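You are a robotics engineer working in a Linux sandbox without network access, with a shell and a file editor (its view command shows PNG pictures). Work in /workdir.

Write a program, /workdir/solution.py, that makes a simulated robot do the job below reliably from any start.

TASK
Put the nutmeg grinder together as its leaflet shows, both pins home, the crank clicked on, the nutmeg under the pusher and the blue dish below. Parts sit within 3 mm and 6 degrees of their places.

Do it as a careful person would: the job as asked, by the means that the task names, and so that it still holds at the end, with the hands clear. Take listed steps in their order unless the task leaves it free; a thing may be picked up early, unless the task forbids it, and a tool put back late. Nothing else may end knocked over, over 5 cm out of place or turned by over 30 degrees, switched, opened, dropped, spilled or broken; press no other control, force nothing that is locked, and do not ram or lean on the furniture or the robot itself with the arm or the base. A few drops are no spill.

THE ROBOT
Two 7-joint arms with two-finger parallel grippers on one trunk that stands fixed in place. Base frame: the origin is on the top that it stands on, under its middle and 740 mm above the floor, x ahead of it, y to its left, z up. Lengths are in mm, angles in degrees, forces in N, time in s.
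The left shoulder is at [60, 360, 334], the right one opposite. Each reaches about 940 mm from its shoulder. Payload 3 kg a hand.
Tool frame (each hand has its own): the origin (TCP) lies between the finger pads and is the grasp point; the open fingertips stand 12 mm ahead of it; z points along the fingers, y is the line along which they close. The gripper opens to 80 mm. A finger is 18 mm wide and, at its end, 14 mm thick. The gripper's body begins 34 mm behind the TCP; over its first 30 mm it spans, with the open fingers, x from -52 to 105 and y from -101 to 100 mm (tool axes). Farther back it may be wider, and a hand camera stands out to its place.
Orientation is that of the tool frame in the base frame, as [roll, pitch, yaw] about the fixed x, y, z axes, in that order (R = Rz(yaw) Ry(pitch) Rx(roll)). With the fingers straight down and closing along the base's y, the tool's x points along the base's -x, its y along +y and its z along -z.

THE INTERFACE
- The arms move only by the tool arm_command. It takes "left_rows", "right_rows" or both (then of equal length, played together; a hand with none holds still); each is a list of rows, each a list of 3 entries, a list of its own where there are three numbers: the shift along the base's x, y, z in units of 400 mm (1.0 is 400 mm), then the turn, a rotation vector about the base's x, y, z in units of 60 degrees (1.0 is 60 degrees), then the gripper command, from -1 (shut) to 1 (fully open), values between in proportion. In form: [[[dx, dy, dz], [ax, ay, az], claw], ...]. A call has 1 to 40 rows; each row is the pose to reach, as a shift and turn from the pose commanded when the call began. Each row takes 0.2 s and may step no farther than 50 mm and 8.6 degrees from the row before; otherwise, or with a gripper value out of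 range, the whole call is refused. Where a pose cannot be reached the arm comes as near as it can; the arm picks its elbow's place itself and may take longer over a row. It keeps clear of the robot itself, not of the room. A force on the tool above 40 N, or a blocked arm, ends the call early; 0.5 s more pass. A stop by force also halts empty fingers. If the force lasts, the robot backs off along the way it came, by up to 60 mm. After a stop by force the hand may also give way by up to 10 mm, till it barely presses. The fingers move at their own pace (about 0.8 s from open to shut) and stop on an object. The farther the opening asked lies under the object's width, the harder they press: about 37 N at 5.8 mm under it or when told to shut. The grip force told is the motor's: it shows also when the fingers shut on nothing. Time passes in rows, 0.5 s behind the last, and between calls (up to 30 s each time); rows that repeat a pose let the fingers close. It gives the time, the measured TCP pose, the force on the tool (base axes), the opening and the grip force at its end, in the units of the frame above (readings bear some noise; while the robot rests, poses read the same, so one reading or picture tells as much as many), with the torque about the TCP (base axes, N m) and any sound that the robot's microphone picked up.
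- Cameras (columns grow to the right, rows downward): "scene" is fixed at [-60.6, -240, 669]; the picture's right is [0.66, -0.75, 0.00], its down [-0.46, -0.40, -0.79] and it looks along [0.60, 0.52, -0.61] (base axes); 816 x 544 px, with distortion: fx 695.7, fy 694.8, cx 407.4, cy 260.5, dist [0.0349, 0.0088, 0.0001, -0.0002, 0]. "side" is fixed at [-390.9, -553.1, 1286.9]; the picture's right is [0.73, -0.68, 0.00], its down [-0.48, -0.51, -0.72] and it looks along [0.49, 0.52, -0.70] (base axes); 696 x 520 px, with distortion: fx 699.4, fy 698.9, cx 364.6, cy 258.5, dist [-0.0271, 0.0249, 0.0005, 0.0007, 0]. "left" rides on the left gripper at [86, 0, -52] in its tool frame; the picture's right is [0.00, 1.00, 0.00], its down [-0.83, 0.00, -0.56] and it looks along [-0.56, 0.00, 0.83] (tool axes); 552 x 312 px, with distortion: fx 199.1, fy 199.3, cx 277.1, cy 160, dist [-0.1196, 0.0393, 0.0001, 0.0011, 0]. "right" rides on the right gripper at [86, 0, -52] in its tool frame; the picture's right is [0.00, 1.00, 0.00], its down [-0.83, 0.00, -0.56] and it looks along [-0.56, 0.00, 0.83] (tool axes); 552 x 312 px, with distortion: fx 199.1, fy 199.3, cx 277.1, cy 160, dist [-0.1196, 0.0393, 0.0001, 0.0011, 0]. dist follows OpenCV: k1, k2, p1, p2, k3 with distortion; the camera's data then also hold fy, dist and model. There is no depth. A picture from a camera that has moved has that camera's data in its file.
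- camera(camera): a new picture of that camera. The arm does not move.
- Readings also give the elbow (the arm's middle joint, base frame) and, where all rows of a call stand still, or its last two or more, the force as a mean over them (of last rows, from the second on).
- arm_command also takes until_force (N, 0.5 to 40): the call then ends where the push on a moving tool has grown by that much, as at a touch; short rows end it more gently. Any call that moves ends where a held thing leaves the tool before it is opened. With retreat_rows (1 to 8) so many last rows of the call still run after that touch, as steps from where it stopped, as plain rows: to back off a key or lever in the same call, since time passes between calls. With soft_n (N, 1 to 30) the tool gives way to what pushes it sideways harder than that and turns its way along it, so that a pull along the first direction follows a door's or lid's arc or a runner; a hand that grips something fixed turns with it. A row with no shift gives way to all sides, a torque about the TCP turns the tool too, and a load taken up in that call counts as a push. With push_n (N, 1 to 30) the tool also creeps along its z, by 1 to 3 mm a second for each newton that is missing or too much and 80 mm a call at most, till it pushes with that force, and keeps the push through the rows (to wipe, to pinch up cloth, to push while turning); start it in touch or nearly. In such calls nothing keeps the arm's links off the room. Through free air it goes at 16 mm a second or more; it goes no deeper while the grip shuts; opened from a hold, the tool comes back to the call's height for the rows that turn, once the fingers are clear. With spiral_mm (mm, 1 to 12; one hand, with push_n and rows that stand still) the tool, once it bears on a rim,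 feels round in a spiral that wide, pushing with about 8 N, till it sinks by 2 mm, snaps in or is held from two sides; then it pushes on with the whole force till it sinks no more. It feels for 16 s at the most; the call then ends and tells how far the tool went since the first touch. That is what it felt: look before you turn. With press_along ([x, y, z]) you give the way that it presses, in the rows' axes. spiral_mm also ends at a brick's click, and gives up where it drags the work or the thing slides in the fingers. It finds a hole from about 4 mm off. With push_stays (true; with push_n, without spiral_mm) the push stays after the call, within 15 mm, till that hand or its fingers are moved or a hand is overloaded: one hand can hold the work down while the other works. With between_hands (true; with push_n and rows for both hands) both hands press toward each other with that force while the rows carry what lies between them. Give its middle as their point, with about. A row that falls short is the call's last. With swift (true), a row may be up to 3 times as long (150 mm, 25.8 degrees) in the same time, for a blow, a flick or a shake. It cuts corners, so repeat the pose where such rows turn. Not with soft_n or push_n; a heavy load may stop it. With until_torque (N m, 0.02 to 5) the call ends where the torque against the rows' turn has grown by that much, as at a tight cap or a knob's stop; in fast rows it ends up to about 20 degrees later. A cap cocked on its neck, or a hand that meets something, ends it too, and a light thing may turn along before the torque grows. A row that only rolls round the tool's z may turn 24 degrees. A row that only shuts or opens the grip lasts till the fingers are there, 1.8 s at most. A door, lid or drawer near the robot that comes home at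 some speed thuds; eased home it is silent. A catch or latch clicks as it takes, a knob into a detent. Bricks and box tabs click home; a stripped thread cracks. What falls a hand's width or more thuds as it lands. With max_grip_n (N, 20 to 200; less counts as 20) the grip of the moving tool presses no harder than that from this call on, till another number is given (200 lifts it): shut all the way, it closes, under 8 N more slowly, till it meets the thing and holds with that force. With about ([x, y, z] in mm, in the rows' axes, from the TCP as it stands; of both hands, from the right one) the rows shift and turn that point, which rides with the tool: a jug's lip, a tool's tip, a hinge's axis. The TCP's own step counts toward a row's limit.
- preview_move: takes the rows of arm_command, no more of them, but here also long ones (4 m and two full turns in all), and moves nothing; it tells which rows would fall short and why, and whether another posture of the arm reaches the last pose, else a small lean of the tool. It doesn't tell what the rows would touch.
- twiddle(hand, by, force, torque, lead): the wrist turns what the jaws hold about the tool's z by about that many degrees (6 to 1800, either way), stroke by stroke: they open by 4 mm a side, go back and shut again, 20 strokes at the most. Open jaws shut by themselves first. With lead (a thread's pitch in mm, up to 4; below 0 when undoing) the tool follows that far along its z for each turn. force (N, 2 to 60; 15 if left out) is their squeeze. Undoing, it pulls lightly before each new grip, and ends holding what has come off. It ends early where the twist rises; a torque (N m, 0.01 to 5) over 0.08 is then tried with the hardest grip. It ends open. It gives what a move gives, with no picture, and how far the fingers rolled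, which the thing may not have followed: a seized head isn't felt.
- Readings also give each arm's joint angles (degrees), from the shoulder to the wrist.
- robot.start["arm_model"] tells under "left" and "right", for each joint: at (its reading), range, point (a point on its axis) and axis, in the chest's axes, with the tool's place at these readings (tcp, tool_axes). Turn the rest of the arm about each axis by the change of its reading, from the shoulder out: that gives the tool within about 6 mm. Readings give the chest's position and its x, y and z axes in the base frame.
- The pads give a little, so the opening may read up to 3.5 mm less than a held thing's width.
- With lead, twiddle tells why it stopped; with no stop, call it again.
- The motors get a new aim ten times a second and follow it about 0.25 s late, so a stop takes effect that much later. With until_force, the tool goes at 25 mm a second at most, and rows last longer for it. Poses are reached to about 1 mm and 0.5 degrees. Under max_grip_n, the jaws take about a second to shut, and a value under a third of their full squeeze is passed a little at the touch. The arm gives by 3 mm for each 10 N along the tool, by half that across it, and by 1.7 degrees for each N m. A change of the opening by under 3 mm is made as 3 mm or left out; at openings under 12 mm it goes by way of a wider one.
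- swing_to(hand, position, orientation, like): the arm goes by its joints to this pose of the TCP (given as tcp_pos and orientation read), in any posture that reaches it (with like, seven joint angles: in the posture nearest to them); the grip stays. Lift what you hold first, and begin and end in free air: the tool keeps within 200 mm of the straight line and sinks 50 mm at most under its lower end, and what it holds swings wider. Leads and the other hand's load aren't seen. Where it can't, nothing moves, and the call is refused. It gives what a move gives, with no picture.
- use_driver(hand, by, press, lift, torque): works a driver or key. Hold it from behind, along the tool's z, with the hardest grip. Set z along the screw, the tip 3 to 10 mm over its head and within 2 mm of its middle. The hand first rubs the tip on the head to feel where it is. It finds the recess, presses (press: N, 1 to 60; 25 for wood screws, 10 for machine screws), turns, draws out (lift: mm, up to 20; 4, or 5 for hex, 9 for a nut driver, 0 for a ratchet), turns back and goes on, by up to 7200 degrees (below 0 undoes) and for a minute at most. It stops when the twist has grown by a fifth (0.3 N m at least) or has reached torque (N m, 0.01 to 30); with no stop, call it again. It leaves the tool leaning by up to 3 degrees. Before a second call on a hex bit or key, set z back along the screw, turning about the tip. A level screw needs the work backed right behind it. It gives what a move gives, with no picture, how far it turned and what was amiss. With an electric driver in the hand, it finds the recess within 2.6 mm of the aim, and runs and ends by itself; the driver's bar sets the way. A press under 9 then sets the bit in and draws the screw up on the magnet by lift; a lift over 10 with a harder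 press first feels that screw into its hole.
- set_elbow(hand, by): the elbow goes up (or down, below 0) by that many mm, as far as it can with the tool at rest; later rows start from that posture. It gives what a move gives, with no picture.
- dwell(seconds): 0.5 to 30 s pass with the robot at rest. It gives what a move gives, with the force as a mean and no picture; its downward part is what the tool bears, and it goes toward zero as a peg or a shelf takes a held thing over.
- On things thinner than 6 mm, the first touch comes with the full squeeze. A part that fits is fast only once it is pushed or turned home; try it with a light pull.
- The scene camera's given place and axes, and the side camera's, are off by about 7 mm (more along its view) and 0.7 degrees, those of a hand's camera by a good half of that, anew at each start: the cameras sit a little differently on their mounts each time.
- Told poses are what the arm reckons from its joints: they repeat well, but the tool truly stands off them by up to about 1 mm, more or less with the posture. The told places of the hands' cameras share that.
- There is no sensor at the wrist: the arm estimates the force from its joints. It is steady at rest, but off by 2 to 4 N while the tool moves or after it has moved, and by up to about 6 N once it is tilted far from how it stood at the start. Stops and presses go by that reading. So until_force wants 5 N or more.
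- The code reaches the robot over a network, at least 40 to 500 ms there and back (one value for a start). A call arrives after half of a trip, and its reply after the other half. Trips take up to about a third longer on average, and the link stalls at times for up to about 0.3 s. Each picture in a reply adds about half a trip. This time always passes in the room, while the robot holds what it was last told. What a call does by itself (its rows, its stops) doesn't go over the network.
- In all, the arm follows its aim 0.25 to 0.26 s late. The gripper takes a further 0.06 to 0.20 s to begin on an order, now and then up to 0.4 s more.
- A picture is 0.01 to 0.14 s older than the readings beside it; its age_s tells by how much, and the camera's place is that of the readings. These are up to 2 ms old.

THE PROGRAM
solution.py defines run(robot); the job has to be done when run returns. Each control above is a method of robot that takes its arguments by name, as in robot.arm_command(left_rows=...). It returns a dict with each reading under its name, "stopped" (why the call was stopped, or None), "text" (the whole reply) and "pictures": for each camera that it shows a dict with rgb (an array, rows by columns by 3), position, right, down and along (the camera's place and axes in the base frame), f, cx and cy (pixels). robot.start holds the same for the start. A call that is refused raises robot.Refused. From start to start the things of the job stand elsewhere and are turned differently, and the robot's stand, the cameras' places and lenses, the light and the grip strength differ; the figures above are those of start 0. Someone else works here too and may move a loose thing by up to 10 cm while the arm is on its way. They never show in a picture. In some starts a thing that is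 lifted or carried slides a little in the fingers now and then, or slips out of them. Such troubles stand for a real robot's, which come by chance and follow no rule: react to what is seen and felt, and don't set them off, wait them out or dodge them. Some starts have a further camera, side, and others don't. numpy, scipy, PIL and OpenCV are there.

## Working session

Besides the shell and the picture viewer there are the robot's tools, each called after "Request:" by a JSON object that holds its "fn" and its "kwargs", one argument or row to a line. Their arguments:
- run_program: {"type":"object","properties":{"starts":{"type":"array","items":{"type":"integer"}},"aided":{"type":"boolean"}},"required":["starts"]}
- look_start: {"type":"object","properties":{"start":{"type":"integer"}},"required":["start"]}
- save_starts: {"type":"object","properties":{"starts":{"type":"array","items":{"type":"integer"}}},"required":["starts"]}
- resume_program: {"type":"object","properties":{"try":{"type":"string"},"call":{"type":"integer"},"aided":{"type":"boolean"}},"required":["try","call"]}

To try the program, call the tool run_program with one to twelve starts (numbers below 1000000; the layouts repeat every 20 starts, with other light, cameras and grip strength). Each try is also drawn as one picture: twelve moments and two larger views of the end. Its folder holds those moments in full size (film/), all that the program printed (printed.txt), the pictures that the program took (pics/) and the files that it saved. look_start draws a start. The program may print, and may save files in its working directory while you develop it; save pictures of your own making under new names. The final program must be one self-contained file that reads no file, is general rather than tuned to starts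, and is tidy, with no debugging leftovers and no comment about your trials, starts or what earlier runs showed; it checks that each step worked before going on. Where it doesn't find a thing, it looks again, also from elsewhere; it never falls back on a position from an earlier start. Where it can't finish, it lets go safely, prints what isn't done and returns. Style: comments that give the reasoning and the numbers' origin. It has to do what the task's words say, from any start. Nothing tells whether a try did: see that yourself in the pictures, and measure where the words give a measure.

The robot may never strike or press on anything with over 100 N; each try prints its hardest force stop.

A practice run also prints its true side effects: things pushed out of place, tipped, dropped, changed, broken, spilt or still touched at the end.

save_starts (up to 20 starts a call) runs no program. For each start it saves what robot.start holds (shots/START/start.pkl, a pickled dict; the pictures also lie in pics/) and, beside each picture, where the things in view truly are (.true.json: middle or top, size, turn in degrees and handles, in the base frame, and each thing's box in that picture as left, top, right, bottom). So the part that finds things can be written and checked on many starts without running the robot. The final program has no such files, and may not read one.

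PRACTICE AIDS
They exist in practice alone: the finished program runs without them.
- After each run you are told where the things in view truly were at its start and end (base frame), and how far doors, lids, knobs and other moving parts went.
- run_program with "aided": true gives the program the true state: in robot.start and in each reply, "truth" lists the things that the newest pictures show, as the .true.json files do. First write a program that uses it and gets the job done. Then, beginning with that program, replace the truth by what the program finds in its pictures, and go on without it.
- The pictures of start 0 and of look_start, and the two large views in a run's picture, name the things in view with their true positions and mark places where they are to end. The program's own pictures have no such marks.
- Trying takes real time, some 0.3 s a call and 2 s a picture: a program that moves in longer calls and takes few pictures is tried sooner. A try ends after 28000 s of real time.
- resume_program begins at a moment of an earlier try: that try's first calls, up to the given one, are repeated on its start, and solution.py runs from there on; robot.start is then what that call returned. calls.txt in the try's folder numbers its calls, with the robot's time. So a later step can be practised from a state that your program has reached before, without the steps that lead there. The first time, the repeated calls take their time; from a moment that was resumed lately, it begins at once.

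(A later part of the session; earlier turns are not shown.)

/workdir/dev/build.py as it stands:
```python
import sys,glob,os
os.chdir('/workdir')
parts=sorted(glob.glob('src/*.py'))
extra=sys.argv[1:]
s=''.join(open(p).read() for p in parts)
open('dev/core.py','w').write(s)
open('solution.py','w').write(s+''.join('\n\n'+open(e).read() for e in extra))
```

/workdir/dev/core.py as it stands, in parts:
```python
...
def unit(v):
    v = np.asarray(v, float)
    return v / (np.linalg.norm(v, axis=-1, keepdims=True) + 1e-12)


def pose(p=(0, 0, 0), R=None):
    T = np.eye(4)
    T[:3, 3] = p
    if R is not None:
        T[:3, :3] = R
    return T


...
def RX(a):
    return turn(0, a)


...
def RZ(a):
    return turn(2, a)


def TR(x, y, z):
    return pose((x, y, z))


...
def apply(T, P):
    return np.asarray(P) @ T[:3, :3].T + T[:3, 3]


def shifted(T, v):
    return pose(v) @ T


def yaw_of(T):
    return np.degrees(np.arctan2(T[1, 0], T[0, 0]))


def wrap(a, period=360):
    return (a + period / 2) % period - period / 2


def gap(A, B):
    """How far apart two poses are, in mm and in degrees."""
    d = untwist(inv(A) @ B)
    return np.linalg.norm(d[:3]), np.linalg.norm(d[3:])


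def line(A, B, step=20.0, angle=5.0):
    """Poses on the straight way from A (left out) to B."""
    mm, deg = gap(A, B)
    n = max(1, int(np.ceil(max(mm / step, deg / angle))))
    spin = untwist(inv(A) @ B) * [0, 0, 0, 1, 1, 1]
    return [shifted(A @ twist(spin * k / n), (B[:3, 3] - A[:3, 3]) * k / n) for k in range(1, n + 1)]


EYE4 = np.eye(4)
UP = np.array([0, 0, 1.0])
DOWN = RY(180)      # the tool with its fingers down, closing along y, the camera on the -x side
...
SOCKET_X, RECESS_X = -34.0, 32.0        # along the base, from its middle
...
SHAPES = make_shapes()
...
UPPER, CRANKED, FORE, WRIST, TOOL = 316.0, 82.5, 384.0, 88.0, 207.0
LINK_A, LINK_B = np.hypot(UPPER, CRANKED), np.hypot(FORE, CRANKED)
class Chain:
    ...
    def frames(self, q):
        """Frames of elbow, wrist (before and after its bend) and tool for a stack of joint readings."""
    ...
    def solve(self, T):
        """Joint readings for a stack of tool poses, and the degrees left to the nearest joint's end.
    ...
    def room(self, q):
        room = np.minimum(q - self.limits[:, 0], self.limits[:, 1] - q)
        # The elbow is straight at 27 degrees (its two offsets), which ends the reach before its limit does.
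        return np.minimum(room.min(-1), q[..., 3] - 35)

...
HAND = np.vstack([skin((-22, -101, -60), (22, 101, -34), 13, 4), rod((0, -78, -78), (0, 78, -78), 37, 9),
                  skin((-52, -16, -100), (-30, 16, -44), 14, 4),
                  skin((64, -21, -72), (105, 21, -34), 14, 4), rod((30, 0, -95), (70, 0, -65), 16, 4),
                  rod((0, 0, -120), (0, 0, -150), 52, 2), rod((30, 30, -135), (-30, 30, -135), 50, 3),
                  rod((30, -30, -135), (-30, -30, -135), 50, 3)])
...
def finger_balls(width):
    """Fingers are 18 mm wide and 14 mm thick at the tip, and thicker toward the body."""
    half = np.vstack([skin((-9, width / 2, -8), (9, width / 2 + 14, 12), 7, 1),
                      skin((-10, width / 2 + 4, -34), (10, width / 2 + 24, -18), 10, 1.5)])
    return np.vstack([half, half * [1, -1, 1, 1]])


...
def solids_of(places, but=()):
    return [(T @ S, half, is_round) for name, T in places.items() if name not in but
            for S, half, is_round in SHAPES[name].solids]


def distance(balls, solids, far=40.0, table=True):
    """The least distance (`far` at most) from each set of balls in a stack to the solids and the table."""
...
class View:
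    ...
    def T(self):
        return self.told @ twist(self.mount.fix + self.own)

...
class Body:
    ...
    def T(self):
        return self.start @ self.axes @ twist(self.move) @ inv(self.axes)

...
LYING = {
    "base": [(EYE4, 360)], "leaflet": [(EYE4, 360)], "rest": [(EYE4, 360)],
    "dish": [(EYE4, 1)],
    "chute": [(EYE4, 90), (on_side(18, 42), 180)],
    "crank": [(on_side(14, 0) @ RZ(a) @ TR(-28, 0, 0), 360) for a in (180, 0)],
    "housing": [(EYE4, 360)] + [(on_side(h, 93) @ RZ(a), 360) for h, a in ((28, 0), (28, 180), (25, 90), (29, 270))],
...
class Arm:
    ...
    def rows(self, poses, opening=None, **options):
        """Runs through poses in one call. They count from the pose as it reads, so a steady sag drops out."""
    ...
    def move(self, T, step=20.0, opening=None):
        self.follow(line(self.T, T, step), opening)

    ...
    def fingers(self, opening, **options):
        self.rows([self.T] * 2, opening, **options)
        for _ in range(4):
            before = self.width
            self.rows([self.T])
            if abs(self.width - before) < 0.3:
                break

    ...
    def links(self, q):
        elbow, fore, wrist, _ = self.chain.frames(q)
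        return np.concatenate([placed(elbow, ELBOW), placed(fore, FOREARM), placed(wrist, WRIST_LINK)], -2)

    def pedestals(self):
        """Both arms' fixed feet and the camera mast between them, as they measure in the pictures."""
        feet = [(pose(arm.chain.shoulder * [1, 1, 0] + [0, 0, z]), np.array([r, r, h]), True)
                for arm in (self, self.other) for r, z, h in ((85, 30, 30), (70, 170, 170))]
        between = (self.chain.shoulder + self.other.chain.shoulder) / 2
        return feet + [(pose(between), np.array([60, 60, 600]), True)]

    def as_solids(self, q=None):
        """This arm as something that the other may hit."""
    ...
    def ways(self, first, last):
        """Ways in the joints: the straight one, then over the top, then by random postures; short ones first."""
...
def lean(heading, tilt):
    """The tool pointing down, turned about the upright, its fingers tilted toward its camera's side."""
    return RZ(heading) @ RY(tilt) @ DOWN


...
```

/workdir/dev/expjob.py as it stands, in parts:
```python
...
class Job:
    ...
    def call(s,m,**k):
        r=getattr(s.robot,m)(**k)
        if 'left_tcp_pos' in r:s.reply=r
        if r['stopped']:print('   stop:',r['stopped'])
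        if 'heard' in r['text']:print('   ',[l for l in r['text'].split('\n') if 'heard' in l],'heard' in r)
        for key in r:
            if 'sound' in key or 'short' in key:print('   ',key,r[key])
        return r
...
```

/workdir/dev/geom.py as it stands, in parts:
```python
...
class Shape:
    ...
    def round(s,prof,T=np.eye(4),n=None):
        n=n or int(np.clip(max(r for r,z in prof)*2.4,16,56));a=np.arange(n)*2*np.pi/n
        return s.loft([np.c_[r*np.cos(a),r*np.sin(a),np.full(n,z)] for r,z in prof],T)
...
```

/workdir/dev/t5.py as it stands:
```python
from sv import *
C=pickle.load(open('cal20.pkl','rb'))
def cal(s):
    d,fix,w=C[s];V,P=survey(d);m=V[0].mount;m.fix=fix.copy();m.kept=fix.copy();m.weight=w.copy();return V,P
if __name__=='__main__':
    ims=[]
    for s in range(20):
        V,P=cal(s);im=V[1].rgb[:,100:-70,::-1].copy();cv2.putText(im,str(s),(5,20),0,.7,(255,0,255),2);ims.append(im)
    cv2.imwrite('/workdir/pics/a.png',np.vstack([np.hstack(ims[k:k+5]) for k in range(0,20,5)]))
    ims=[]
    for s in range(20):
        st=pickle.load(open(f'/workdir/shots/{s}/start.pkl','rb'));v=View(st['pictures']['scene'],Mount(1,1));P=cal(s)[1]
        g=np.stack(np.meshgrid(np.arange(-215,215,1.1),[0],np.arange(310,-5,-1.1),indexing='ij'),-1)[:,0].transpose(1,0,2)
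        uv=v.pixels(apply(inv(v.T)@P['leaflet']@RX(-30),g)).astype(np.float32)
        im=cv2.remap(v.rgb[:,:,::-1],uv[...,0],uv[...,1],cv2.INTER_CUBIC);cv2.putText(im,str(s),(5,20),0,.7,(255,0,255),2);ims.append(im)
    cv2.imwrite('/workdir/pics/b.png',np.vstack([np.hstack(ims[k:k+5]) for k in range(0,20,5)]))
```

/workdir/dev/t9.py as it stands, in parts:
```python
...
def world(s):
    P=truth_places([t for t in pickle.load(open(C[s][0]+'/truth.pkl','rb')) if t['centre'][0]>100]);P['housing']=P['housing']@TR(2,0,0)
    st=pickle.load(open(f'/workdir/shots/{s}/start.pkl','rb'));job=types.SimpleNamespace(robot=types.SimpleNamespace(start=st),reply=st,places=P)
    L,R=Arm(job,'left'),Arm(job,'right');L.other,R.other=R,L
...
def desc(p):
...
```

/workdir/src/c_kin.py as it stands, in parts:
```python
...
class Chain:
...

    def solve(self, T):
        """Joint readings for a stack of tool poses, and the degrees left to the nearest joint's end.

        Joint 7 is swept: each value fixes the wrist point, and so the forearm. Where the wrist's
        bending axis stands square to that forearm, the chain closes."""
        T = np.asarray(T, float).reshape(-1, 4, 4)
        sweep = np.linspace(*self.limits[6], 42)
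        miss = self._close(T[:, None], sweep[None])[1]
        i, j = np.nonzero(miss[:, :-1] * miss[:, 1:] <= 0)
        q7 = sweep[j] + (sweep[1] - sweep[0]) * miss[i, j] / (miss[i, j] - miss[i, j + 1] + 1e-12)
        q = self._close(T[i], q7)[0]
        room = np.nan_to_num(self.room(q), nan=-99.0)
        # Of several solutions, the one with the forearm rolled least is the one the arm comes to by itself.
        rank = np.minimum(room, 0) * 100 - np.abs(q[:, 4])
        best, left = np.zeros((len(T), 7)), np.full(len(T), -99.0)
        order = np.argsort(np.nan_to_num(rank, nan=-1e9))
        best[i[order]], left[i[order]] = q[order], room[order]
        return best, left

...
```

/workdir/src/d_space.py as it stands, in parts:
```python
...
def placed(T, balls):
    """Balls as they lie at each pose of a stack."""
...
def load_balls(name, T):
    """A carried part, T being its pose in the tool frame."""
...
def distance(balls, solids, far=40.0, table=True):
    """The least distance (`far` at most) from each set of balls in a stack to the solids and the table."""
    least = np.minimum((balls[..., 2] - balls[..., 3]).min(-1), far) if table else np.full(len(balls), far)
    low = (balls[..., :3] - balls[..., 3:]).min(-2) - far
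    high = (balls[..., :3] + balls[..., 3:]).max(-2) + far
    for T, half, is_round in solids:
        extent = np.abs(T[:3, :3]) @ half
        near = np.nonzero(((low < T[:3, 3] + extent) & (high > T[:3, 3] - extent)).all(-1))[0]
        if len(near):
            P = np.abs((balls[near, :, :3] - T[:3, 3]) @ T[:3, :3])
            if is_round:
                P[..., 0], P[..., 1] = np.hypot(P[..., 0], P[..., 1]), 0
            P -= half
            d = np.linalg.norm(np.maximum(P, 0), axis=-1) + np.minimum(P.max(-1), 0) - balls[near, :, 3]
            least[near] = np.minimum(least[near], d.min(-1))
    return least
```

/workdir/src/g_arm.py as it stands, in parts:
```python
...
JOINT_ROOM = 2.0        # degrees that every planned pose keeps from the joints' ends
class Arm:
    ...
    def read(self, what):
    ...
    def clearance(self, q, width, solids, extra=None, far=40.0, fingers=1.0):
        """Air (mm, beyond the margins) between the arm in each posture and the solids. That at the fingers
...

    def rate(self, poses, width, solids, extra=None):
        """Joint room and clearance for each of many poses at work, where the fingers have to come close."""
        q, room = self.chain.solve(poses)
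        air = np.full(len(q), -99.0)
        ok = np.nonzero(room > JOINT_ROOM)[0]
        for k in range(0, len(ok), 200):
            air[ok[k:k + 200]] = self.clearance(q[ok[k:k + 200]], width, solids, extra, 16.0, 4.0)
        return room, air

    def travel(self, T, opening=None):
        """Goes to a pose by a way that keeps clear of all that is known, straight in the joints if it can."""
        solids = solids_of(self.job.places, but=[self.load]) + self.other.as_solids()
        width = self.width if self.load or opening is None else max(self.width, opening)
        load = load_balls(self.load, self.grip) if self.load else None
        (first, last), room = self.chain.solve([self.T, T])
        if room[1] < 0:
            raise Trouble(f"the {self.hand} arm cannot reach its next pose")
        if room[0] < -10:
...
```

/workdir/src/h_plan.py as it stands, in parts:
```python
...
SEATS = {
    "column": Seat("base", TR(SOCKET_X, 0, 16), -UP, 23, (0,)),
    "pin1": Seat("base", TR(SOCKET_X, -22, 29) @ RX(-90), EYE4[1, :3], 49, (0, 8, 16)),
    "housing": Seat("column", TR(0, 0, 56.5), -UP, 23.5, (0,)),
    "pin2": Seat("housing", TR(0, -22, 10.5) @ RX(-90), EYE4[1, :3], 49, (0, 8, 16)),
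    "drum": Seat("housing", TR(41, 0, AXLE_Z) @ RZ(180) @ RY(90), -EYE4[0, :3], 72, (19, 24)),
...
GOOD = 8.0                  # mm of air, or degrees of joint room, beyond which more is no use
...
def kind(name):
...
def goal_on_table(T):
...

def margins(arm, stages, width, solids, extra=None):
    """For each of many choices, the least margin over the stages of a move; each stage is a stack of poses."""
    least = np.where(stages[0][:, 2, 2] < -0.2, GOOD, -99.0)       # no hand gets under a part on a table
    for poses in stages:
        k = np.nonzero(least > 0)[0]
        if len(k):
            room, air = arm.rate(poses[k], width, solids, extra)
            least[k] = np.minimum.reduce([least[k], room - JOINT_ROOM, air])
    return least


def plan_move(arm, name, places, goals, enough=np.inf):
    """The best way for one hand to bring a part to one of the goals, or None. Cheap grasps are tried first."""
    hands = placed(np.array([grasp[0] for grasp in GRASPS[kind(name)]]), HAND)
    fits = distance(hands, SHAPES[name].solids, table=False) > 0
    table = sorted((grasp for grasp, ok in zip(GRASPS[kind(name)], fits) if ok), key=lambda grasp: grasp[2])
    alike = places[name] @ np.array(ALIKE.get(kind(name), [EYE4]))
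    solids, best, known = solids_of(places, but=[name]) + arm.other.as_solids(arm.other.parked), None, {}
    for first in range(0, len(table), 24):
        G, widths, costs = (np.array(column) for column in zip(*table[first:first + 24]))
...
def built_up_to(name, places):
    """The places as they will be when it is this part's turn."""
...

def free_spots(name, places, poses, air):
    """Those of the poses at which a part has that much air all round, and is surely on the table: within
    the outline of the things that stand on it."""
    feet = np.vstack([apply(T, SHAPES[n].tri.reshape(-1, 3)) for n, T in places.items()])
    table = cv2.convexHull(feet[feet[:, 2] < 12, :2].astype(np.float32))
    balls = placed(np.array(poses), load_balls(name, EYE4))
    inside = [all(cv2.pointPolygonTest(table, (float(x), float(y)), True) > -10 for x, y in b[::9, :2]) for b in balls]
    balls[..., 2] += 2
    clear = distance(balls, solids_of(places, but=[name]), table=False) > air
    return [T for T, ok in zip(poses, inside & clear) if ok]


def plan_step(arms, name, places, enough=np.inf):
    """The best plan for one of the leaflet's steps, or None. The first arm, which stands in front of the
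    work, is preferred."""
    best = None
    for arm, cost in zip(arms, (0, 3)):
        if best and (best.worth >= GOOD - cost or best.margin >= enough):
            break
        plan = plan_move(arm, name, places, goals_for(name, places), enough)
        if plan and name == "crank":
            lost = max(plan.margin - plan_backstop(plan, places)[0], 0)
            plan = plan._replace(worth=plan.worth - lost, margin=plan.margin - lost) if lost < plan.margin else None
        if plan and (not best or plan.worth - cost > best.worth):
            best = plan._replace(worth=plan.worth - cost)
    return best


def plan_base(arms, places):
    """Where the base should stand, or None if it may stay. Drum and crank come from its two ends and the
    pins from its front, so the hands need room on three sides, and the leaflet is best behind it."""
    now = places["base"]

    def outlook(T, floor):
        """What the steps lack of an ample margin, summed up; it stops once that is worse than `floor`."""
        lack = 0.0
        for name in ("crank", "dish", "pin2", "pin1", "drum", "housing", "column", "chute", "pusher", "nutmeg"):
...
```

View /workdir/pics/a.png

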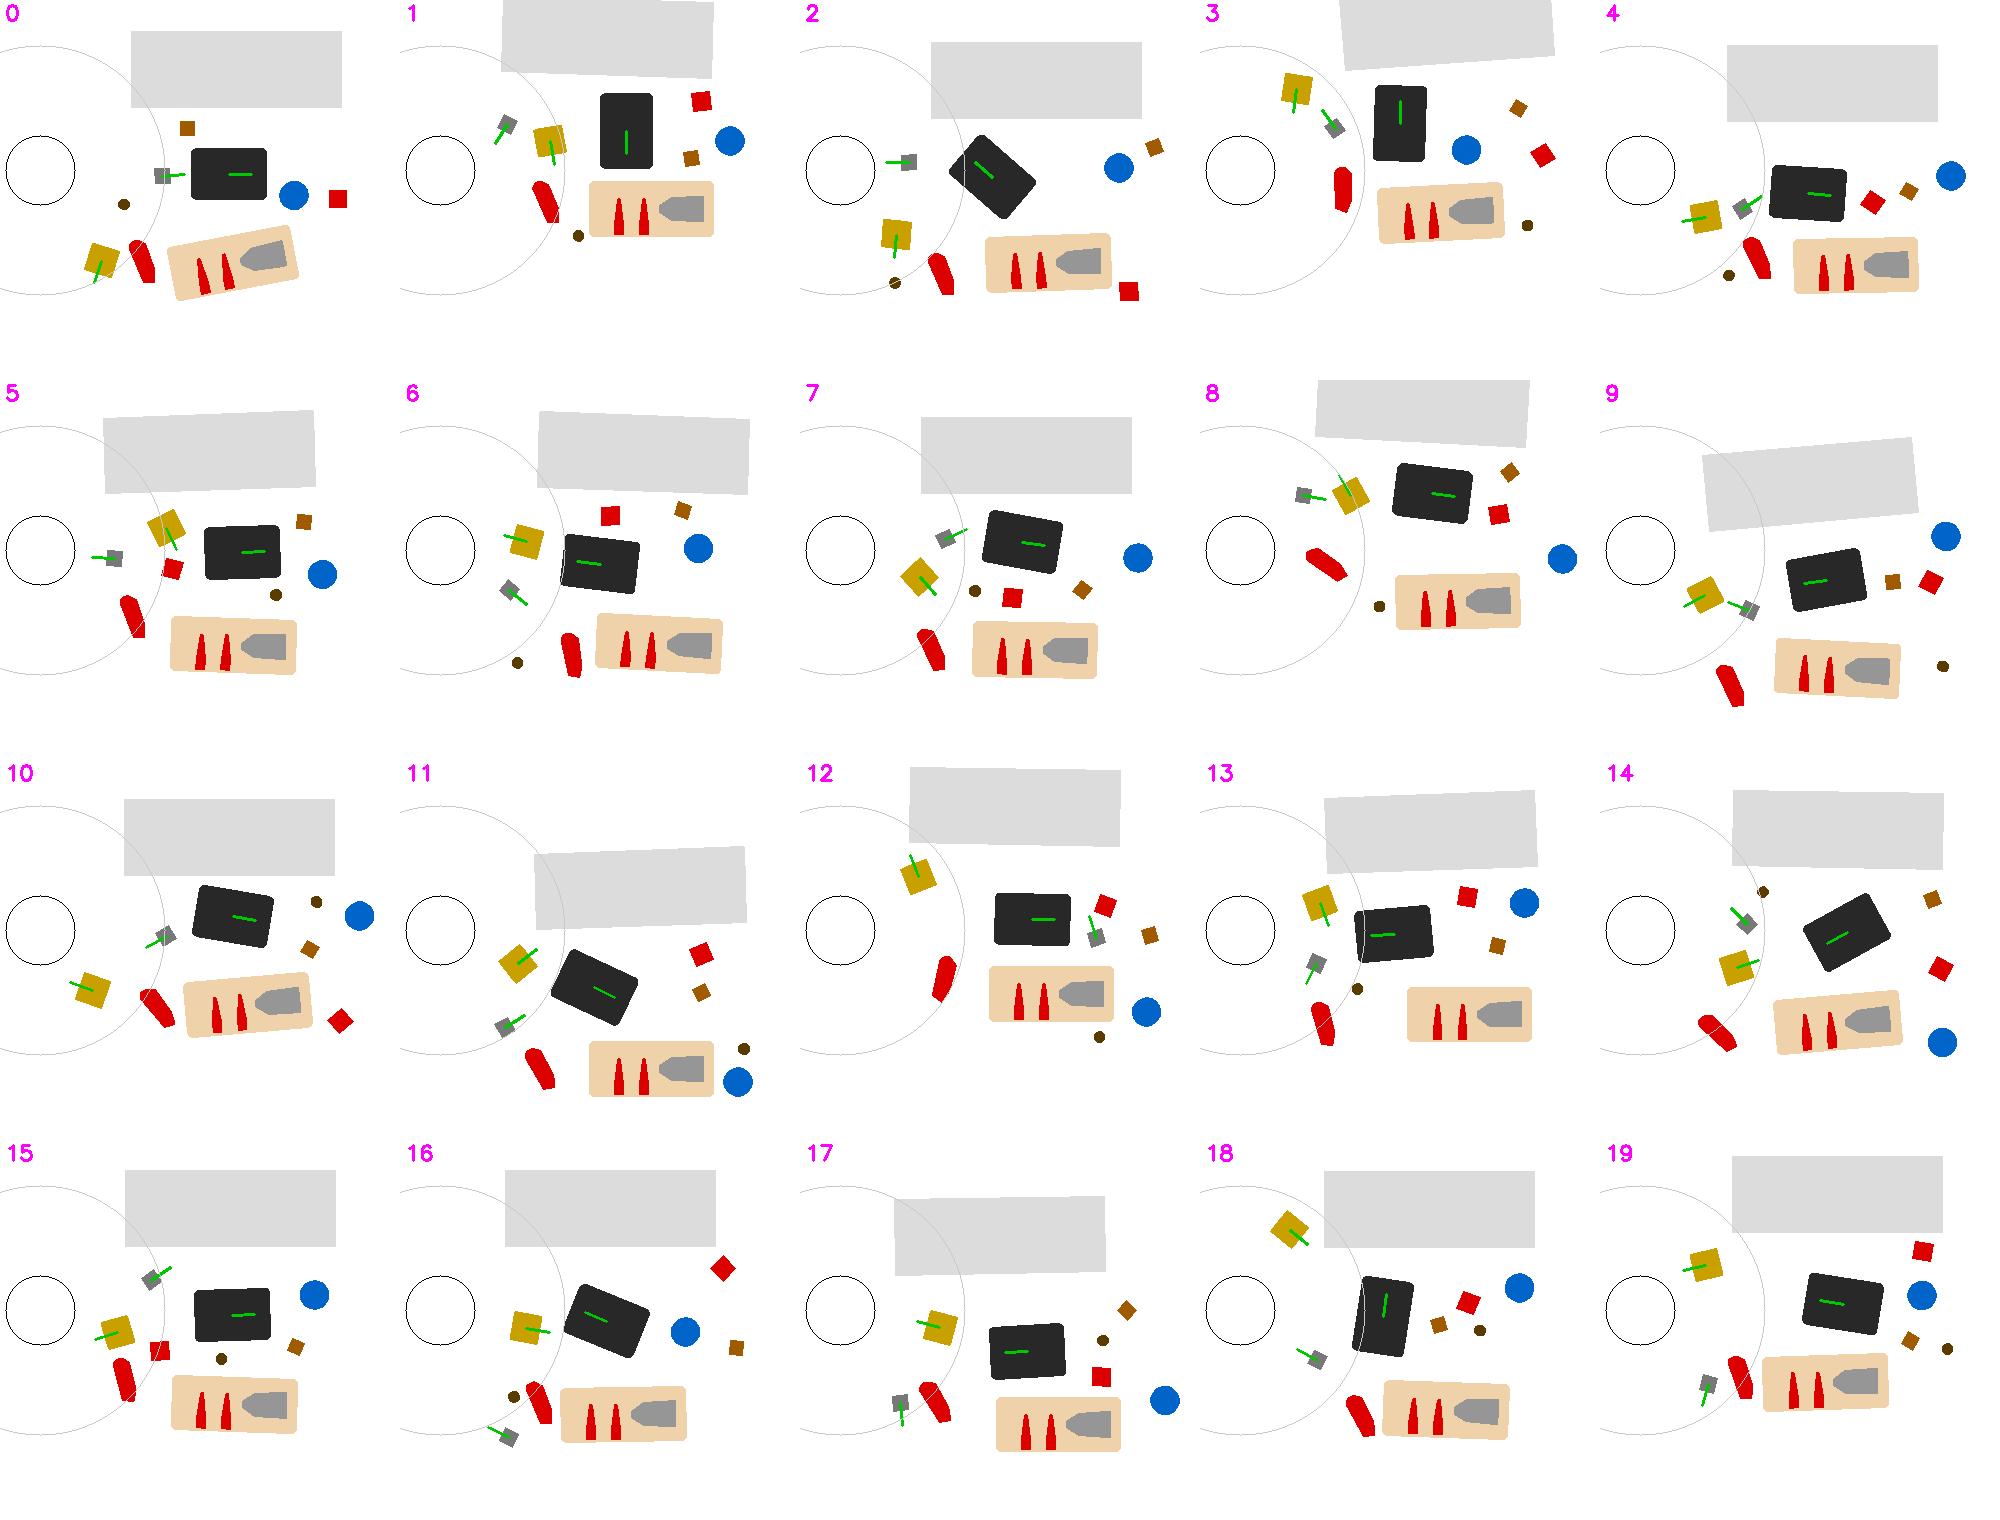

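```bash
cd /workdir/dev; cat > t12.py <<'E'
from t9 import *
def family(ch,T,q7):
    s=ch.sign;a=np.radians(s*q7)[:,None];z=T[:3,2]+0*a;x=T[:3,0]*np.cos(a)-T[:3,1]*np.sin(a);y=np.cross(z,x)
    w=T[:3,3]-TOOL*z+WRIST*x-ch.shoulder;d=np.linalg.norm(w,axis=-1);out=[]
    bend=np.arccos((d*d-LINK_A**2-LINK_B**2)/(2*LINK_A*LINK_B));q4=bend+np.arctan2(CRANKED,UPPER)+np.arctan2(CRANKED,FORE)
    # wrist point in the forearm frame: w = wx*fx + wz*fz
    wx=CRANKED*np.cos(q4)-UPPER*np.sin(q4)-CRANKED;wz=CRANKED*np.sin(q4)+UPPER*np.cos(q4)+FORE
    for br in(1,-1):
        q6=np.arctan2((w*x).sum(-1),(w*z).sum(-1))*-1+br*np.arccos(wz/np.hypot((w*x).sum(-1),(w*z).sum(-1)))
        fz=z*np.cos(q6)[:,None]-x*np.sin(q6)[:,None];fx=(w-wz[:,None]*fz)/wx[:,None];fy=np.cross(fz,fx)
        q5=np.arctan2((np.cross(fy,y)*fz).sum(-1),(fy*y).sum(-1))
        uz=fz*np.cos(q4)[:,None]-fx*np.sin(q4)[:,None];ux=np.cross(fy,uz)
        for sg in(1,-1):
            q2=sg*np.arccos(uz[:,2]);q1=np.arctan2(sg*uz[:,1],sg*uz[:,0]);side=np.stack([-np.sin(q1),np.cos(q1),0*q1],-1)
            q3=np.arctan2((np.cross(side,fy)*uz).sum(-1),(side*fy).sum(-1))
            out.append(np.c_[np.degrees(np.stack([s*q1,q2,s*q3,q4,s*q5,q6],-1)),q7])
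    out=np.vstack(out);out[:,5]=wrap(out[:,5]-70)+70
    return out[~np.isnan(out).any(1)]
if __name__=='__main__':
  np.seterr(all='ignore')
  for s,n,G in((8,'column',TR(0,0,70)@lean(90,0)),(8,'column',TR(0,0,70)@lean(90,20)),(18,'housing',TR(0,0,86)@lean(0,0)),(0,'crank',RX(-90)@TR(55.5,14,3.5)@lean(-90,15))):
    P,L,R=world(s);T=P[n]@G;q=family(L.chain,T,np.arange(-209,119,8.));room=L.chain.room(q);q=q[(room>3)&(np.abs(q[:,2])<110)]
    print(s,n,T[:3,3].round(),len(q) and np.abs(L.chain.frames(q)[3]-T).max().round(3))
    air=distance(L.links(q),solids_of(P,but=[n]),200)
    for a,b,c in list(zip(q,L.chain.frames(q)[0][:,:3,3],air))[::2]:print('   ',a.round(),b.round(),c.round())
E
python3 t12.py
```

```text
8 column [187. 469.  70.] 0.0
    [  16.    7.  -75.  171. -137.  -10. -201.] [139. 421. 645.] 91.0
    [   3.    6.  -58.  168. -148.  -10. -185.] [141. 426. 643.] 91.0
    [ -11.    5.  -39.  167. -160.  -10. -169.] [142. 429. 642.] 91.0
    [-82.   6.  55. 168. 150. -10. -97.] [138. 430. 643.] 91.0
    [-95.   7.  72. 170. 139. -10. -81.] [133. 429. 645.] 91.0
8 column [187. 469.  70.] 0.0
    [ -36.   20.  -26.  157. -147.  -28. -193.] [182. 493. 606.] 20.0
    [ -55.   19.   -4.  155. -160.  -26. -177.] [157. 510. 607.] 18.0
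    [-102.   28.   55.  156.  154.  -27. -121.] [ 87. 559. 591.] 22.0
18 housing [161. 520.  86.] 0.0
    [-135.   17.   96.  171.  121.  -20. -201.] [ 57. 479. 638.] 28.0
    [  18.   14.  -93.  169. -128.  -18.   15.] [156. 415. 641.] -5.0
    [  13.   10.  -85.  166. -141.  -16.   31.] [139. 426. 644.] -12.0
    [   4.    7.  -72.  164. -153.  -15.   47.] [129. 434. 644.] -21.0
    [-112.    6.   62.  163.  160.  -15.  111.] [101. 452. 644.] -19.0
    [-161.  -18.   84.  171. -121.  -21.    7.] [170. 408. 638.] -4.0
0 crank [253. 206.  18.] 0.0
    [  48.   32.  -25.  145. -134.  -27. -201.] [242. 211. 561.] 55.0
    [  36.   31.  -12.  142. -149.  -24. -185.] [257. 237. 563.] 55.0
    [   3.   35.   34.  141.  154.  -24. -121.] [294. 301. 555.] 55.0
    [  -5.   38.   44.  144.  139.  -26. -105.] [305. 323. 547.] 55.0
    [ 95.  19. -44. 165.  69.  27. -17.] [103. 195. 612.] 55.0
    [ 42.  12.   2. 169.  45.  14.  -1.] [168. 259. 625.] 55.0
    [ 13.  13.  24. 171.  22.  10.  15.] [193. 295. 625.] 55.0
    [-21.  19.  39. 170. -36.  12.  55.] [232. 369. 612.] 55.0
    [-38.  27.  49. 167. -60.  20.  71.] [250. 428. 591.] 55.0
```

```bash
cd /workdir; python3 - <<'E'
s=open('src/h_plan.py').read()
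a=s.index("def margins(");b=s.index("def plan_move(")
s=s[:a]+'''def margins(arm, stages, width, solids):
    """For each of many choices, the least margin over the stages of a move; each stage is a stack of poses."""
    least = np.where(stages[0][:, 2, 2] < -0.2, GOOD, -99.0)       # no hand gets under a part on a table
    postures = np.zeros((len(stages), len(least), 7))
    for q, poses in zip(postures, stages):
        k = np.nonzero(least > 0)[0]
        q[k], room = arm.chain.solve(poses[k])
        # The stages are joined by straight moves, in which the arm cannot change over to another posture.
        steady = np.abs(q[k] - postures[0, k]).max(1, initial=0) < 40
        least[k] = np.minimum(least[k], np.where(steady, room - JOINT_ROOM, -99))
    for q in postures:
        k = np.nonzero(least > 0)[0]
        # Fingers have to come close to things, so a millimetre there counts as four.
        least[k] = np.minimum(least[k], arm.clearance(q[k], width, solids, far=GOOD, fingers=4))
    return least


'''+s[b:]
a=s.index("def free_spots(");b=s.index("def plan_step(")
s=s[:a]+s[b:s.index("def plan_base(")]+'''def free_spots(name, places, yaws, step):
    """Poses at which a part has 10 mm of air all round, and is surely on the table: within the outline of
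    the things that stand on it. The nearest come first."""
    feet = np.vstack([apply(T, SHAPES[n].tri.reshape(-1, 3)) for n, T in places.items()])
    table = cv2.convexHull(feet[feet[:, 2] < 12, :2].astype(np.float32))
    lying = LYING[name][-1 if kind(name) == "pin" else 0][0]
    x, y = np.round(places[name][:2, 3])
    spots = [TR(x + i, y + j, 0) for i in range(-20 * step, 20 * step, step) for j in range(-20 * step, 20 * step, step)
             if cv2.pointPolygonTest(table, (x + i, y + j), True) > (50 if name == "base" else 15)]
    poses = np.array([T @ RZ(yaw) @ lying for T in spots for yaw in yaws]).reshape(-1, 4, 4)
    clear = distance(placed(poses, load_balls(name, EYE4)), solids_of(places, but=[name]), 11, table=False) > 10
    return sorted(poses[clear], key=lambda T: gap(T, places[name])[0])


UNDOABLE = 20.0


def lack(arms, names, places, floor=np.inf):
    """What these steps lack of a fair margin, summed up. The sum ends once it has passed `floor`."""
    total = 0.0
    for name in names:
        plan = plan_step(arms, name, built_up_to(name, places), enough=3)
        total += max((1 if name == "dish" else 3) - plan.margin, 0) if plan else UNDOABLE
        if total >= floor:
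            break
    return total


def plan_shift(arms, name, spots, steps, places, floor, tries):
    """The move of a part to one of the spots after which the steps lack least, and less than `floor`."""
    best = None
    for T in spots:
        if floor <= 0 or not tries:
            break
        plan = next(filter(None, (plan_move(arm, name, places, [goal_on_table(T)], enough=2) for arm in arms)), None)
        if plan:
            tries -= 1
            after = lack(arms, steps, {**places, name: T}, floor) + max(2 - plan.margin, 0)
            if after < floor:
                best, floor = plan, after - 1
    return best


def can_take(arm, name, places):
    return plan_move(arm, name, places, [goal_on_table(places[name])], enough=0) is not None


def plan_base(arms, places):
    """The move of the base that gives the hands room, or None if it may stay. Drum and crank come from
    its two ends and the pins from its front, so the leaflet is best behind it."""
    front = yaw_of(places["leaflet"])
    spots = sorted(free_spots("base", places, front + np.array([0, -15, 15, -30, 30]), 20),
                   key=lambda T: gap(T, places["base"])[0] + abs(wrap(yaw_of(T) - front)))
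    # A part that can't be taken as it stands says nothing about the base; it is seen to afterwards.
    steps = [name for name in ("crank", "dish", "pin2", "pin1", "drum", "housing", "column", "chute", "pusher", "nutmeg")
             if any(can_take(arm, name, built_up_to(name, {**places, "base": TR(0, 0, -900)})) for arm in arms)]
    return plan_shift(arms[:1], "base", spots, steps, places, lack(arms, steps, places) - 2, 60) if False else \\
        plan_shift(arms, "base", spots, steps, places, lack(arms, steps, places) - 2, 60)


def plan_help(arms, step, places, loose):
    """For a step that can't be done as things stand: a move of its part, or of a loose part that is in the
    way, after which it can."""
    for name in [step] + [n for n in loose if n != step and kind(n) not in ("pin", "drum")]:
        without = {**places, name: TR(0, 0, -900)}
        able = [arm for arm in arms if can_take(arm, name, places)]
        if able and (name == step or lack(arms, [step], without) < UNDOABLE):
            period = LYING[name][0][1]
            spots = free_spots(name, places, range(0, period, 45), 35)
            # The left hand is most at ease some 450 mm from its shoulder, and the tower needs 150 mm round it.
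            tower = apply(places["base"], [SOCKET_X, 0, 0])
            spots.sort(key=lambda T: abs(np.hypot(*(T[:2, 3] - arms[0].chain.shoulder[:2])) - 450) / 3
                       + max(150 - np.hypot(*(T[:2, 3] - tower[:2])), 0))
            steps = [step] + [n for n in loose if n != step and (n == name or lack(arms, [n], places) < UNDOABLE)]
            plan = plan_shift(arms, name, spots[:200], steps, places, UNDOABLE, 40)
            if plan:
                return plan, name
    return None, None
'''
open('src/h_plan.py','w').write(s)
s=open('src/g_arm.py').read()
a=s.index("    def rate(");b=s.index("    def travel(")
s=s[:a]+s[b:];open('src/g_arm.py','w').write(s)
s=open('src/d_space.py').read()
s=s.replace('''    for T, half, is_round in solids:
''','''    for T, half, is_round in solids if len(balls) else ():
''');open('src/d_space.py','w').write(s)
s=open('dev/t9.py').read()
a=s.index("if __name__")
s=s[:a]+'''def sim(s,P,L,R):
    t=time.time();A=(L,R);B=plan_base(A,P);o=[f'{s} {time.time()-t:.0f}s base {P["base"][:2,3].round()} {yaw_of(P["base"]):.0f}']
    if B:o.append(f'-> {(B.goal.pose-P["base"])[:2,3].round()} {yaw_of(B.goal.pose):.0f} {desc(B)}');P['base']=B.goal.pose
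    for n in SEATS:
        if lack(A,[n],P)>=UNDOABLE:
            t=time.time();p,m=plan_help(A,n,P,list(SEATS));o.append(f'[{n}: {m} {desc(p)} {p and p.goal.pose[:2,3].round()} {time.time()-t:.0f}s]')
            if p:P[m]=p.goal.pose
    for n in SEATS:
        st=built_up_to(n,P);p=plan_step(A,n,st);o.append(n[:4]+' '+desc(p))
    print(' '.join(o),flush=True)
if __name__=='__main__':
  for s in map(int,sys.argv[1:]):sim(s,*world(s))
'''
open('dev/t9.py','w').write(s)
E
python3 dev/build.py; cd dev
export OMP_NUM_THREADS=1 OPENBLAS_NUM_THREADS=1; time (timeout 550 python3 t9.py 0 1 2 3 4 5 6 7 8 9 > /tmp/a 2>&1 & timeout 550 python3 t9.py 18 10 11 12 13 14 15 16 17 19 > /tmp/b 2>&1; wait); cat /tmp/a /tmp/b
```

```text
0 3s base [438. 352.] 0 [pusher: pusher 2/t5 [530. 443.] 2s] colu 7/t10 pin1 4/t40 hous 8/t40 pin2 6/t55/s8 drum 8/t35 cran R8/t20 chut 8/t5 nutm R7/t5 push 8/t5 dish 1/t-30
1 6s base [433. 438.] -90 -> [-20.   0.] 28 1/t20 [column: housing 6/t65 [245. 381.] 2s] colu 3/t45 pin1 5/t45 hous 8/t45 pin2 6/t55/s8 drum 8/t35 cran R4/t15 chut 8/t10 nutm 4/t5 push 8/t5 dish 1/t-30
2 2s base [365. 346.] 139 -> [0. 0.] 0 2/t20 colu 8/t60 pin1 6/t50 hous R8/t10 pin2 6/t55/s8 drum 8/t35 cran R8/t5 chut 8/t20 nutm R8/t-0 push 8/t20 dish 1/t-30
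3 8s base [380. 453.] 88 -> [0. 0.] 34 8/t20 colu 7/t40 pin1 4/t45 hous 0/t10 pin2 6/t55/s8 drum 8/t35 cran R3/t15 chut 8/t15 nutm 4/t-5 push 8/t10 dish 1/t-30
4 1s base [396. 313.] -4 colu 8/t40 pin1 6/t50 hous R8/t10 pin2 6/t55/s8 drum 8/t35 cran R8/t15 chut 8/t15 nutm R8/t-0 push 8/t10 dish 1/t-30
5 3s base [465. 355.] 2 -> [-20.   0.] 2 8/t20 colu R8/t-5 pin1 5/t45 hous 8/t30 pin2 6/t55/s8 drum 8/t35 cran R4/t15 chut 5/t60 nutm 4/t5 push 8/t5 dish 1/t-30
6 27s base [380. 332.] 173 -> [ 40. -20.] 13 8/t10 colu 8/t55 pin1 6/t50 hous R8/t-0 pin2 6/t55/s8 drum 8/t35 cran R8/t20 chut 0/t20 nutm R8/t-0 push 8/t5 dish 1/t-30
7 15s base [425. 376.] -10 -> [40.  0.] 15 2/t20 colu 8/t40 pin1 2/t40 hous 8/t55 pin2 4/t55 drum 8/t35 cran R8/t15 chut 8/t40 nutm 3/t10 push 8/t5 dish 1/t-30
8 9s base [445. 473.] -7 [column: housing 4/t10 [561. 365.] 3s] [crank: None NONE None 14s] colu 7/t55 pin1 6/t50 hous 8/t10 pin2 6/t55/s8 drum 8/t35 cran NONE chut 8/t5 nutm 4/t-10 push 8/t5 dish 1/t-30
9 3s base [433. 300.] -170 -> [0. 0.] 5 5/t10 colu 8/t30 pin1 5/t45 hous R8/t35 pin2 4/t55 drum 8/t35 cran R8/t15 chut 8/t5 nutm 8/t-0 push 8/t5 dish 1/t-30
18 16s base [346. 347.] 81 -> [0. 0.] 0 R8/t5 [housing: None NONE None 2s] colu 8/t45 pin1 4/t45 hous NONE pin2 6/t55/s8 drum 8/t35 cran R8/t-0 chut 8/t25 nutm 2/t-15 push 8/t25 dish 1/t-30
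10 3s base [446. 387.] -10 -> [-20.   0.] 0 5/t20 colu 8/t30 pin1 6/t50 hous R8/t25 pin2 6/t55/s8 drum 6/t-10/s24 cran 2/t15 chut 8/t5 nutm 7/t5 push 8/t5 dish 1/t-30
11 1s base [369. 245.] -25 colu 8/t40 pin1 5/t45 hous R8/t10 pin2 6/t55/s8 drum 8/t35 cran R2/t10 chut 8/t15 nutm R8/t-0 push 8/t10 dish 1/t-30
12 5s base [445. 381.] -1 -> [ 0. 20.] 14 8/t-0 colu 8/t10 pin1 5/t45 hous 4/t40 pin2 2/t55 drum 8/t35 cran R4/t20 chut 8/t5 nutm 8/t-0 push 8/t5 dish 1/t-30
13 3s base [368. 352.] -175 -> [0. 0.] 2 2/t20 colu 8/t50 pin1 6/t50 hous R4/t-0 pin2 6/t55/s8 drum 8/t35 cran R8/t5 chut 8/t20 nutm R8/t-0 push 8/t15 dish 1/t-30
14 31s base [474. 355.] -151 -> [-20.   0.] -1 8/t-0 colu 8/t45 pin1 4/t40 hous 8/t45 pin2 6/t55/s8 drum 8/t35 cran R3/t25 chut 8/t5 nutm 1/t15 push 8/t5 dish 1/t-30
15 2s base [445. 350.] 2 colu 8/t10 pin1 3/t40 hous R8/t20 pin2 6/t55/s8 drum 6/t-10/s24 cran R6/t10 chut 8/t40 nutm R2/t-15 push 8/t5 dish 1/t-30
16 4s base [393. 338.] 158 -> [ 0. 20.] 0 2/t20 colu 8/t20 pin1 6/t55/s16 hous R8/t5 pin2 6/t55/s8 drum 8/t35 cran R8/t15 chut 8/t15 nutm R8/t-0 push 8/t10 dish 1/t-30
17 3s base [435. 277.] -177 -> [0. 0.] 1 8/t-0 colu R8/t10 pin1 5/t50 hous R8/t10 pin2 4/t55 drum 8/t35 cran R8/t15 chut 8/t5 nutm 8/t-0 push 8/t5 dish 1/t-30
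19 25s base [466. 372.] 171 -> [0. 0.] -30 8/t-0 colu 8/t45 pin1 4/t40 hous 2/t45 pin2 6/t55/s8 drum 8/t35 cran 3/t10 chut 8/t5 nutm 8/t-0 push 8/t5 dish 1/t-30
real	2m2.014s
user	3m57.206s
sys	0m0.475s
```

```bash
cd /workdir/dev; cat > t13.py <<'E'
from t9 import *
def reasons(L,X,wd,S):
    q,room=L.chain.solve(X);tool=L.chain.frames(q)[3];bad=[]
    if room[0]<-5:return f'room {room[0]:.0f}'
    for part,b in(('hand',placed(tool,HAND)),('fing',placed(tool,finger_balls(wd))),('link',L.links(q))):
        for k in list(S)+['ped','table','other']:
            d=distance(b,L.pedestals()*(part=='hand') if k=='ped' else [] if k=='table' else L.other.as_solids(L.other.parked) if k=='other' else solids_of({k:S[k]}),table=k=='table')[0]
            if d<(1 if part=='fing' else 3):bad.append(f'{part}-{k} {d:.0f}')
    return f'room {room[0]:.0f} q {q[0].round().astype(int).tolist()} '+' '.join(bad)
if __name__=='__main__':
    P,L,R=world(18);S={k:v for k,v in P.items() if k!='housing'};print(fmt(P['housing']))
    for A in(L,R):
      for h in(0,90,180,270):
        for t in(-60,-40,-20,0,20,30,40,50,60):
            X=P['housing']@TR(0,0,84)@lean(h,t);r=reasons(A,X,70,S)
            if 'q' in r:print(A.hand,h,t,r)
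    P,L,R=world(8);print(fmt(P['crank']));S={k:v for k,v in built_up_to('crank',P).items() if k!='crank'}
    for A in(L,R):
      for h in(90,270):
        for t in(-30,-15,0,15,30):
            r=reasons(A,P['crank']@RX(-90)@TR(55.5,14,3.5)@lean(h,t),48,S)
            if 'q' in r:print(A.hand,h,t,r)
E
python3 t13.py
```

```text
[160.6, 519.7, 0.0] [0.0, 0.0, -39.0]
left 0 -60 room 7 q [-92, 7, 0, 167, 47, 64, -175] link-leaflet -30
left 0 -40 room -3 q [-79, -8, 0, 177, 52, 46, -166] hand-leaflet 2
left 0 -20 room 9 q [-92, 13, 0, 162, -140, -24, 10] hand-leaflet -9 link-leaflet -46
left 0 20 room 7 q [-17, 11, 0, 167, 128, -21, -184] hand-leaflet -30 hand-ped 3
left 0 30 room 5 q [-10, 18, 0, 165, 127, -28, -175] hand-leaflet -30
left 0 40 room -2 q [-5, 27, 0, 161, 128, -35, -171] hand-leaflet -32
left 0 50 room -2 q [-26, -4, 0, 176, -60, 53, -8] hand-leaflet -33
left 0 60 room 2 q [-19, 5, 0, 172, -57, 62, -3] hand-leaflet -34 fing-leaflet 0
left 90 -60 room -1 q [129, 67, 0, 172, -165, -1, -14] hand-ped -64
left 90 30 room 1 q [-56, -8, 0, 173, -4, 45, -2] hand-leaflet -37 link-leaflet -34
left 90 40 room 8 q [-56, -1, 0, 166, -4, 54, -1] hand-leaflet -57 link-leaflet -64
left 90 50 room 14 q [-55, 7, 0, 160, -3, 64, -1] hand-leaflet -76 link-leaflet -94
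left 90 60 room 21 q [-55, 14, 0, 153, -3, 73, -1] hand-leaflet -91 link-leaflet -109
left 180 -60 room 2 q [-19, 5, 0, 172, -57, 62, -183] hand-leaflet -34 fing-leaflet 0
left 180 -40 room -2 q [-5, 27, 0, 161, 128, -35, 9] hand-leaflet -32
left 180 -20 room 7 q [-17, 11, 0, 167, 128, -21, -4] hand-leaflet -30 hand-ped 3
left 180 20 room 9 q [-92, 13, 0, 162, -140, -24, -170] hand-leaflet -9 link-leaflet -46
left 180 30 room 2 q [-98, 20, 0, 159, -138, -31, -179] hand-leaflet -4 link-leaflet -60
left 180 40 room -3 q [-79, -8, 0, 177, 52, 46, 14] hand-leaflet 2
left 180 50 room 1 q [-87, -1, 0, 173, 49, 55, 8] link-leaflet -15
left 180 60 room 7 q [-92, 7, 0, 167, 47, 64, 5] link-leaflet -30
left 270 -60 room 21 q [-55, 14, 0, 153, -3, 73, -181] hand-leaflet -91 link-leaflet -109
left 270 -40 room 8 q [-56, -1, 0, 166, -4, 54, -181] hand-leaflet -57 link-leaflet -64
left 270 60 room -1 q [129, 67, 0, 172, -165, 0, -195] hand-ped -64
right 90 -60 room 12 q [85, 75, 0, 47, -85, 29, 102] hand-ped -64
right 90 -40 room 4 q [85, 78, 0, 39, -40, 35, 62] hand-ped -42
right 270 40 room 5 q [85, 78, 0, 40, -40, 35, -118] hand-ped -42
right 270 50 room 11 q [85, 75, 0, 46, -62, 29, -98] hand-ped -55
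right 270 60 room 12 q [85, 75, 0, 47, -84, 29, -78] hand-ped -64
[247.9, 308.6, 14.0] [90.0, -0.0, 123.0]
left 90 -30 room 3 q [-17, 36, 0, 148, -161, -26, -3] hand-table -10 link-housing -39 link-drum -32
left 90 -15 room 8 q [-15, 26, 0, 158, -156, -11, -6] 
left 90 15 room -2 q [3, 10, 0, 176, -154, 20, 10] hand-ped -41
left 270 -15 room -2 q [3, 10, 0, 176, -154, 20, -170] hand-ped -41
left 270 15 room 8 q [-15, 26, 0, 158, -156, -11, -186] hand-ped -1
left 270 30 room 3 q [-17, 36, 0, 148, -161, -26, -183] link-housing -39 link-drum -32
right 90 -15 room 29 q [76, 63, 0, 64, 11, 64, -143] 
right 90 0 room 43 q [78, 56, 0, 80, 0, 44, -135] hand-ped -15
right 90 15 room 46 q [79, 53, 0, 89, -22, 29, -115] hand-ped -41
right 90 30 room 47 q [79, 52, 0, 92, -57, 25, -84] hand-ped -56
right 270 -30 room 23 q [79, 52, 0, 92, -57, 25, 96] hand-ped -56 hand-table -10
right 270 -15 room 46 q [79, 53, 0, 89, -22, 29, 65] hand-ped -41
right 270 0 room 43 q [78, 56, 0, 80, 0, 44, 45] hand-ped -15
right 270 15 room 29 q [76, 63, 0, 64, 11, 64, 37] hand-ped -1
```

```bash
cd /workdir; python3 - <<'E'
s=open('src/c_kin.py').read()
a=s.index("    def solve(");
s=s[:a]+'''    def postures(self, T, q7, branch):
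        """Joint readings for tool poses, given joint 7 and which way (1 or -1) the wrist bends.

        Joint 7 fixes the wrist point, whose distance from the shoulder fixes the elbow's bend. The forearm
        stands square to the wrist's bending axis, which leaves it two directions."""
        def dot(u, v):
            return (u * v).sum(-1, keepdims=True)

        a = np.radians(self.sign * q7)[..., None]
        z = T[..., :3, 2] + 0 * a
        x = T[..., :3, 0] * np.cos(a) - T[..., :3, 1] * np.sin(a)
        y = np.cross(z, x)
        w = T[..., :3, 3] - TOOL * z + WRIST * x - self.shoulder
        with np.errstate(invalid="ignore"):
            q4 = (np.arccos((dot(w, w) - LINK_A ** 2 - LINK_B ** 2) / (2 * LINK_A * LINK_B))
                  + np.arctan2(CRANKED, UPPER) + np.arctan2(CRANKED, FORE))
            across = CRANKED * np.cos(q4) - UPPER * np.sin(q4) - CRANKED     # w in the forearm's frame
            along = CRANKED * np.sin(q4) + UPPER * np.cos(q4) + FORE
            q6 = branch[..., None] * np.arccos(along / np.hypot(dot(w, x), dot(w, z))) - np.arctan2(dot(w, x), dot(w, z))
        fore_z = z * np.cos(q6) - x * np.sin(q6)
        fore_x = (w - along * fore_z) / across
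        fore_y = np.cross(fore_z, fore_x)
        q5 = np.arctan2(dot(np.cross(fore_y, y), fore_z), dot(fore_y, y))
        upper = fore_z * np.cos(q4) - fore_x * np.sin(q4)
        # The upper arm may count as leaning forward or back; the way with less roll in joint 3 is taken.
        side = unit(np.cross(UP, upper))
        forward = np.where(dot(side, fore_y) < 0, -1, 1)
        side = side * forward
        q1, q2 = np.arctan2(-side[..., :1], side[..., 1:2]), forward * np.arccos(np.clip(upper[..., 2:], -1, 1))
        q3 = np.arctan2(dot(np.cross(side, fore_y), upper), dot(side, fore_y))
        q = np.degrees(np.concatenate([q1, q2, q3, q4, q5, q6, a + 0 * q1], -1))
        q[..., 5] = wrap(q[..., 5] - 70) + 70
        return q * [self.sign, 1, self.sign, 1, self.sign, 1, self.sign]

'''+s[a:]
open('src/c_kin.py','w').write(s)
E
cat > dev/exp5.py <<'E'
def run(robot):
    j=Job(robot);L=j.L;R=j.R;P=j.places
    def swing(q):
        T=L.chain.frames(q)[3];t=j.reply['time']
        r=j.call('swing_to',hand='left',position=T[:3,3].tolist(),orientation=Rotation.from_matrix(T[:3,:3]).as_euler('xyz',degrees=True).tolist(),like=q.tolist())
        print('swing',q.round(),(L.read('joint angles')-q).round(1),np.round(gap(L.T,T),1),round(r['time']-t,1))
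    def go(q):
        a=L.read('joint angles');n=int(np.abs(q-a).max()/45)+1
        for k in range(1,n+1):swing(a+(q-a)*k/n)
    P['housing']=TR(160.6,519.7,0)@RZ(-39);P['leaflet']=TR(438,484,0)
    R.travel(TR(460,-260,320)@DOWN);L.move(shifted(L.T,[0,-160,max(0,330-L.T[2,3])]));j.st(L,'start')
    T=P['housing']@TR(0,0,86)@lean(0,0);S=solids_of(P,but=['housing'])
    best=None
    for h in(0,180):
      for t in(-15,-10,-5,0,5,10,15):
        T=P['housing']@TR(0,0,86)@lean(h,t);q7,br=np.meshgrid(np.arange(-205,119,8.),[1,-1]);q7=q7.ravel();br=br.ravel()
        qa=L.chain.postures(T,q7,br);qb=L.chain.postures(T@TR(0,0,-40),q7,br);m=np.nan_to_num(np.minimum(L.chain.room(qa),L.chain.room(qb)),nan=-9);k=np.nonzero(m>2)[0]
        if len(k):
            m=np.minimum.reduce([m[k],L.clearance(qa[k],70,S),L.clearance(qb[k],70,S)]);i=m.argmax();print(h,t,m[i].round(1),qa[k[i]].round(),qb[k[i]].round())
            if best is None or m[i]>best[0]:best=m[i],T,qb[k[i]]
    _,T,q=best;first=L.read('joint angles');S=solids_of(P)
    for way in L.ways(first,q):
        Q=np.vstack([np.linspace(a,b,40) for a,b in zip(way,way[1:])])
        if L.clearance(Q,80,S).min()>min(8,best[0]-2):break
    else:print('no way');return
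    print(len(way))
    for w in way[1:]:go(w)
    j.st(L,'pre');L.rows(line(L.T,T,10));j.st(L,'down');L.fingers(0);j.st(L,'grip');L.rows(line(L.T,shifted(T,UP*20),10));j.st(L,'up');L.rows(line(L.T,T,10));L.fingers(70);L.rows(line(L.T,T@TR(0,0,-40),10));j.st(L,'back')
    for w in way[-2::-1]:go(w)
E
python3 dev/build.py dev/expjob.py dev/exp5.py
```

```text
(no output)
```

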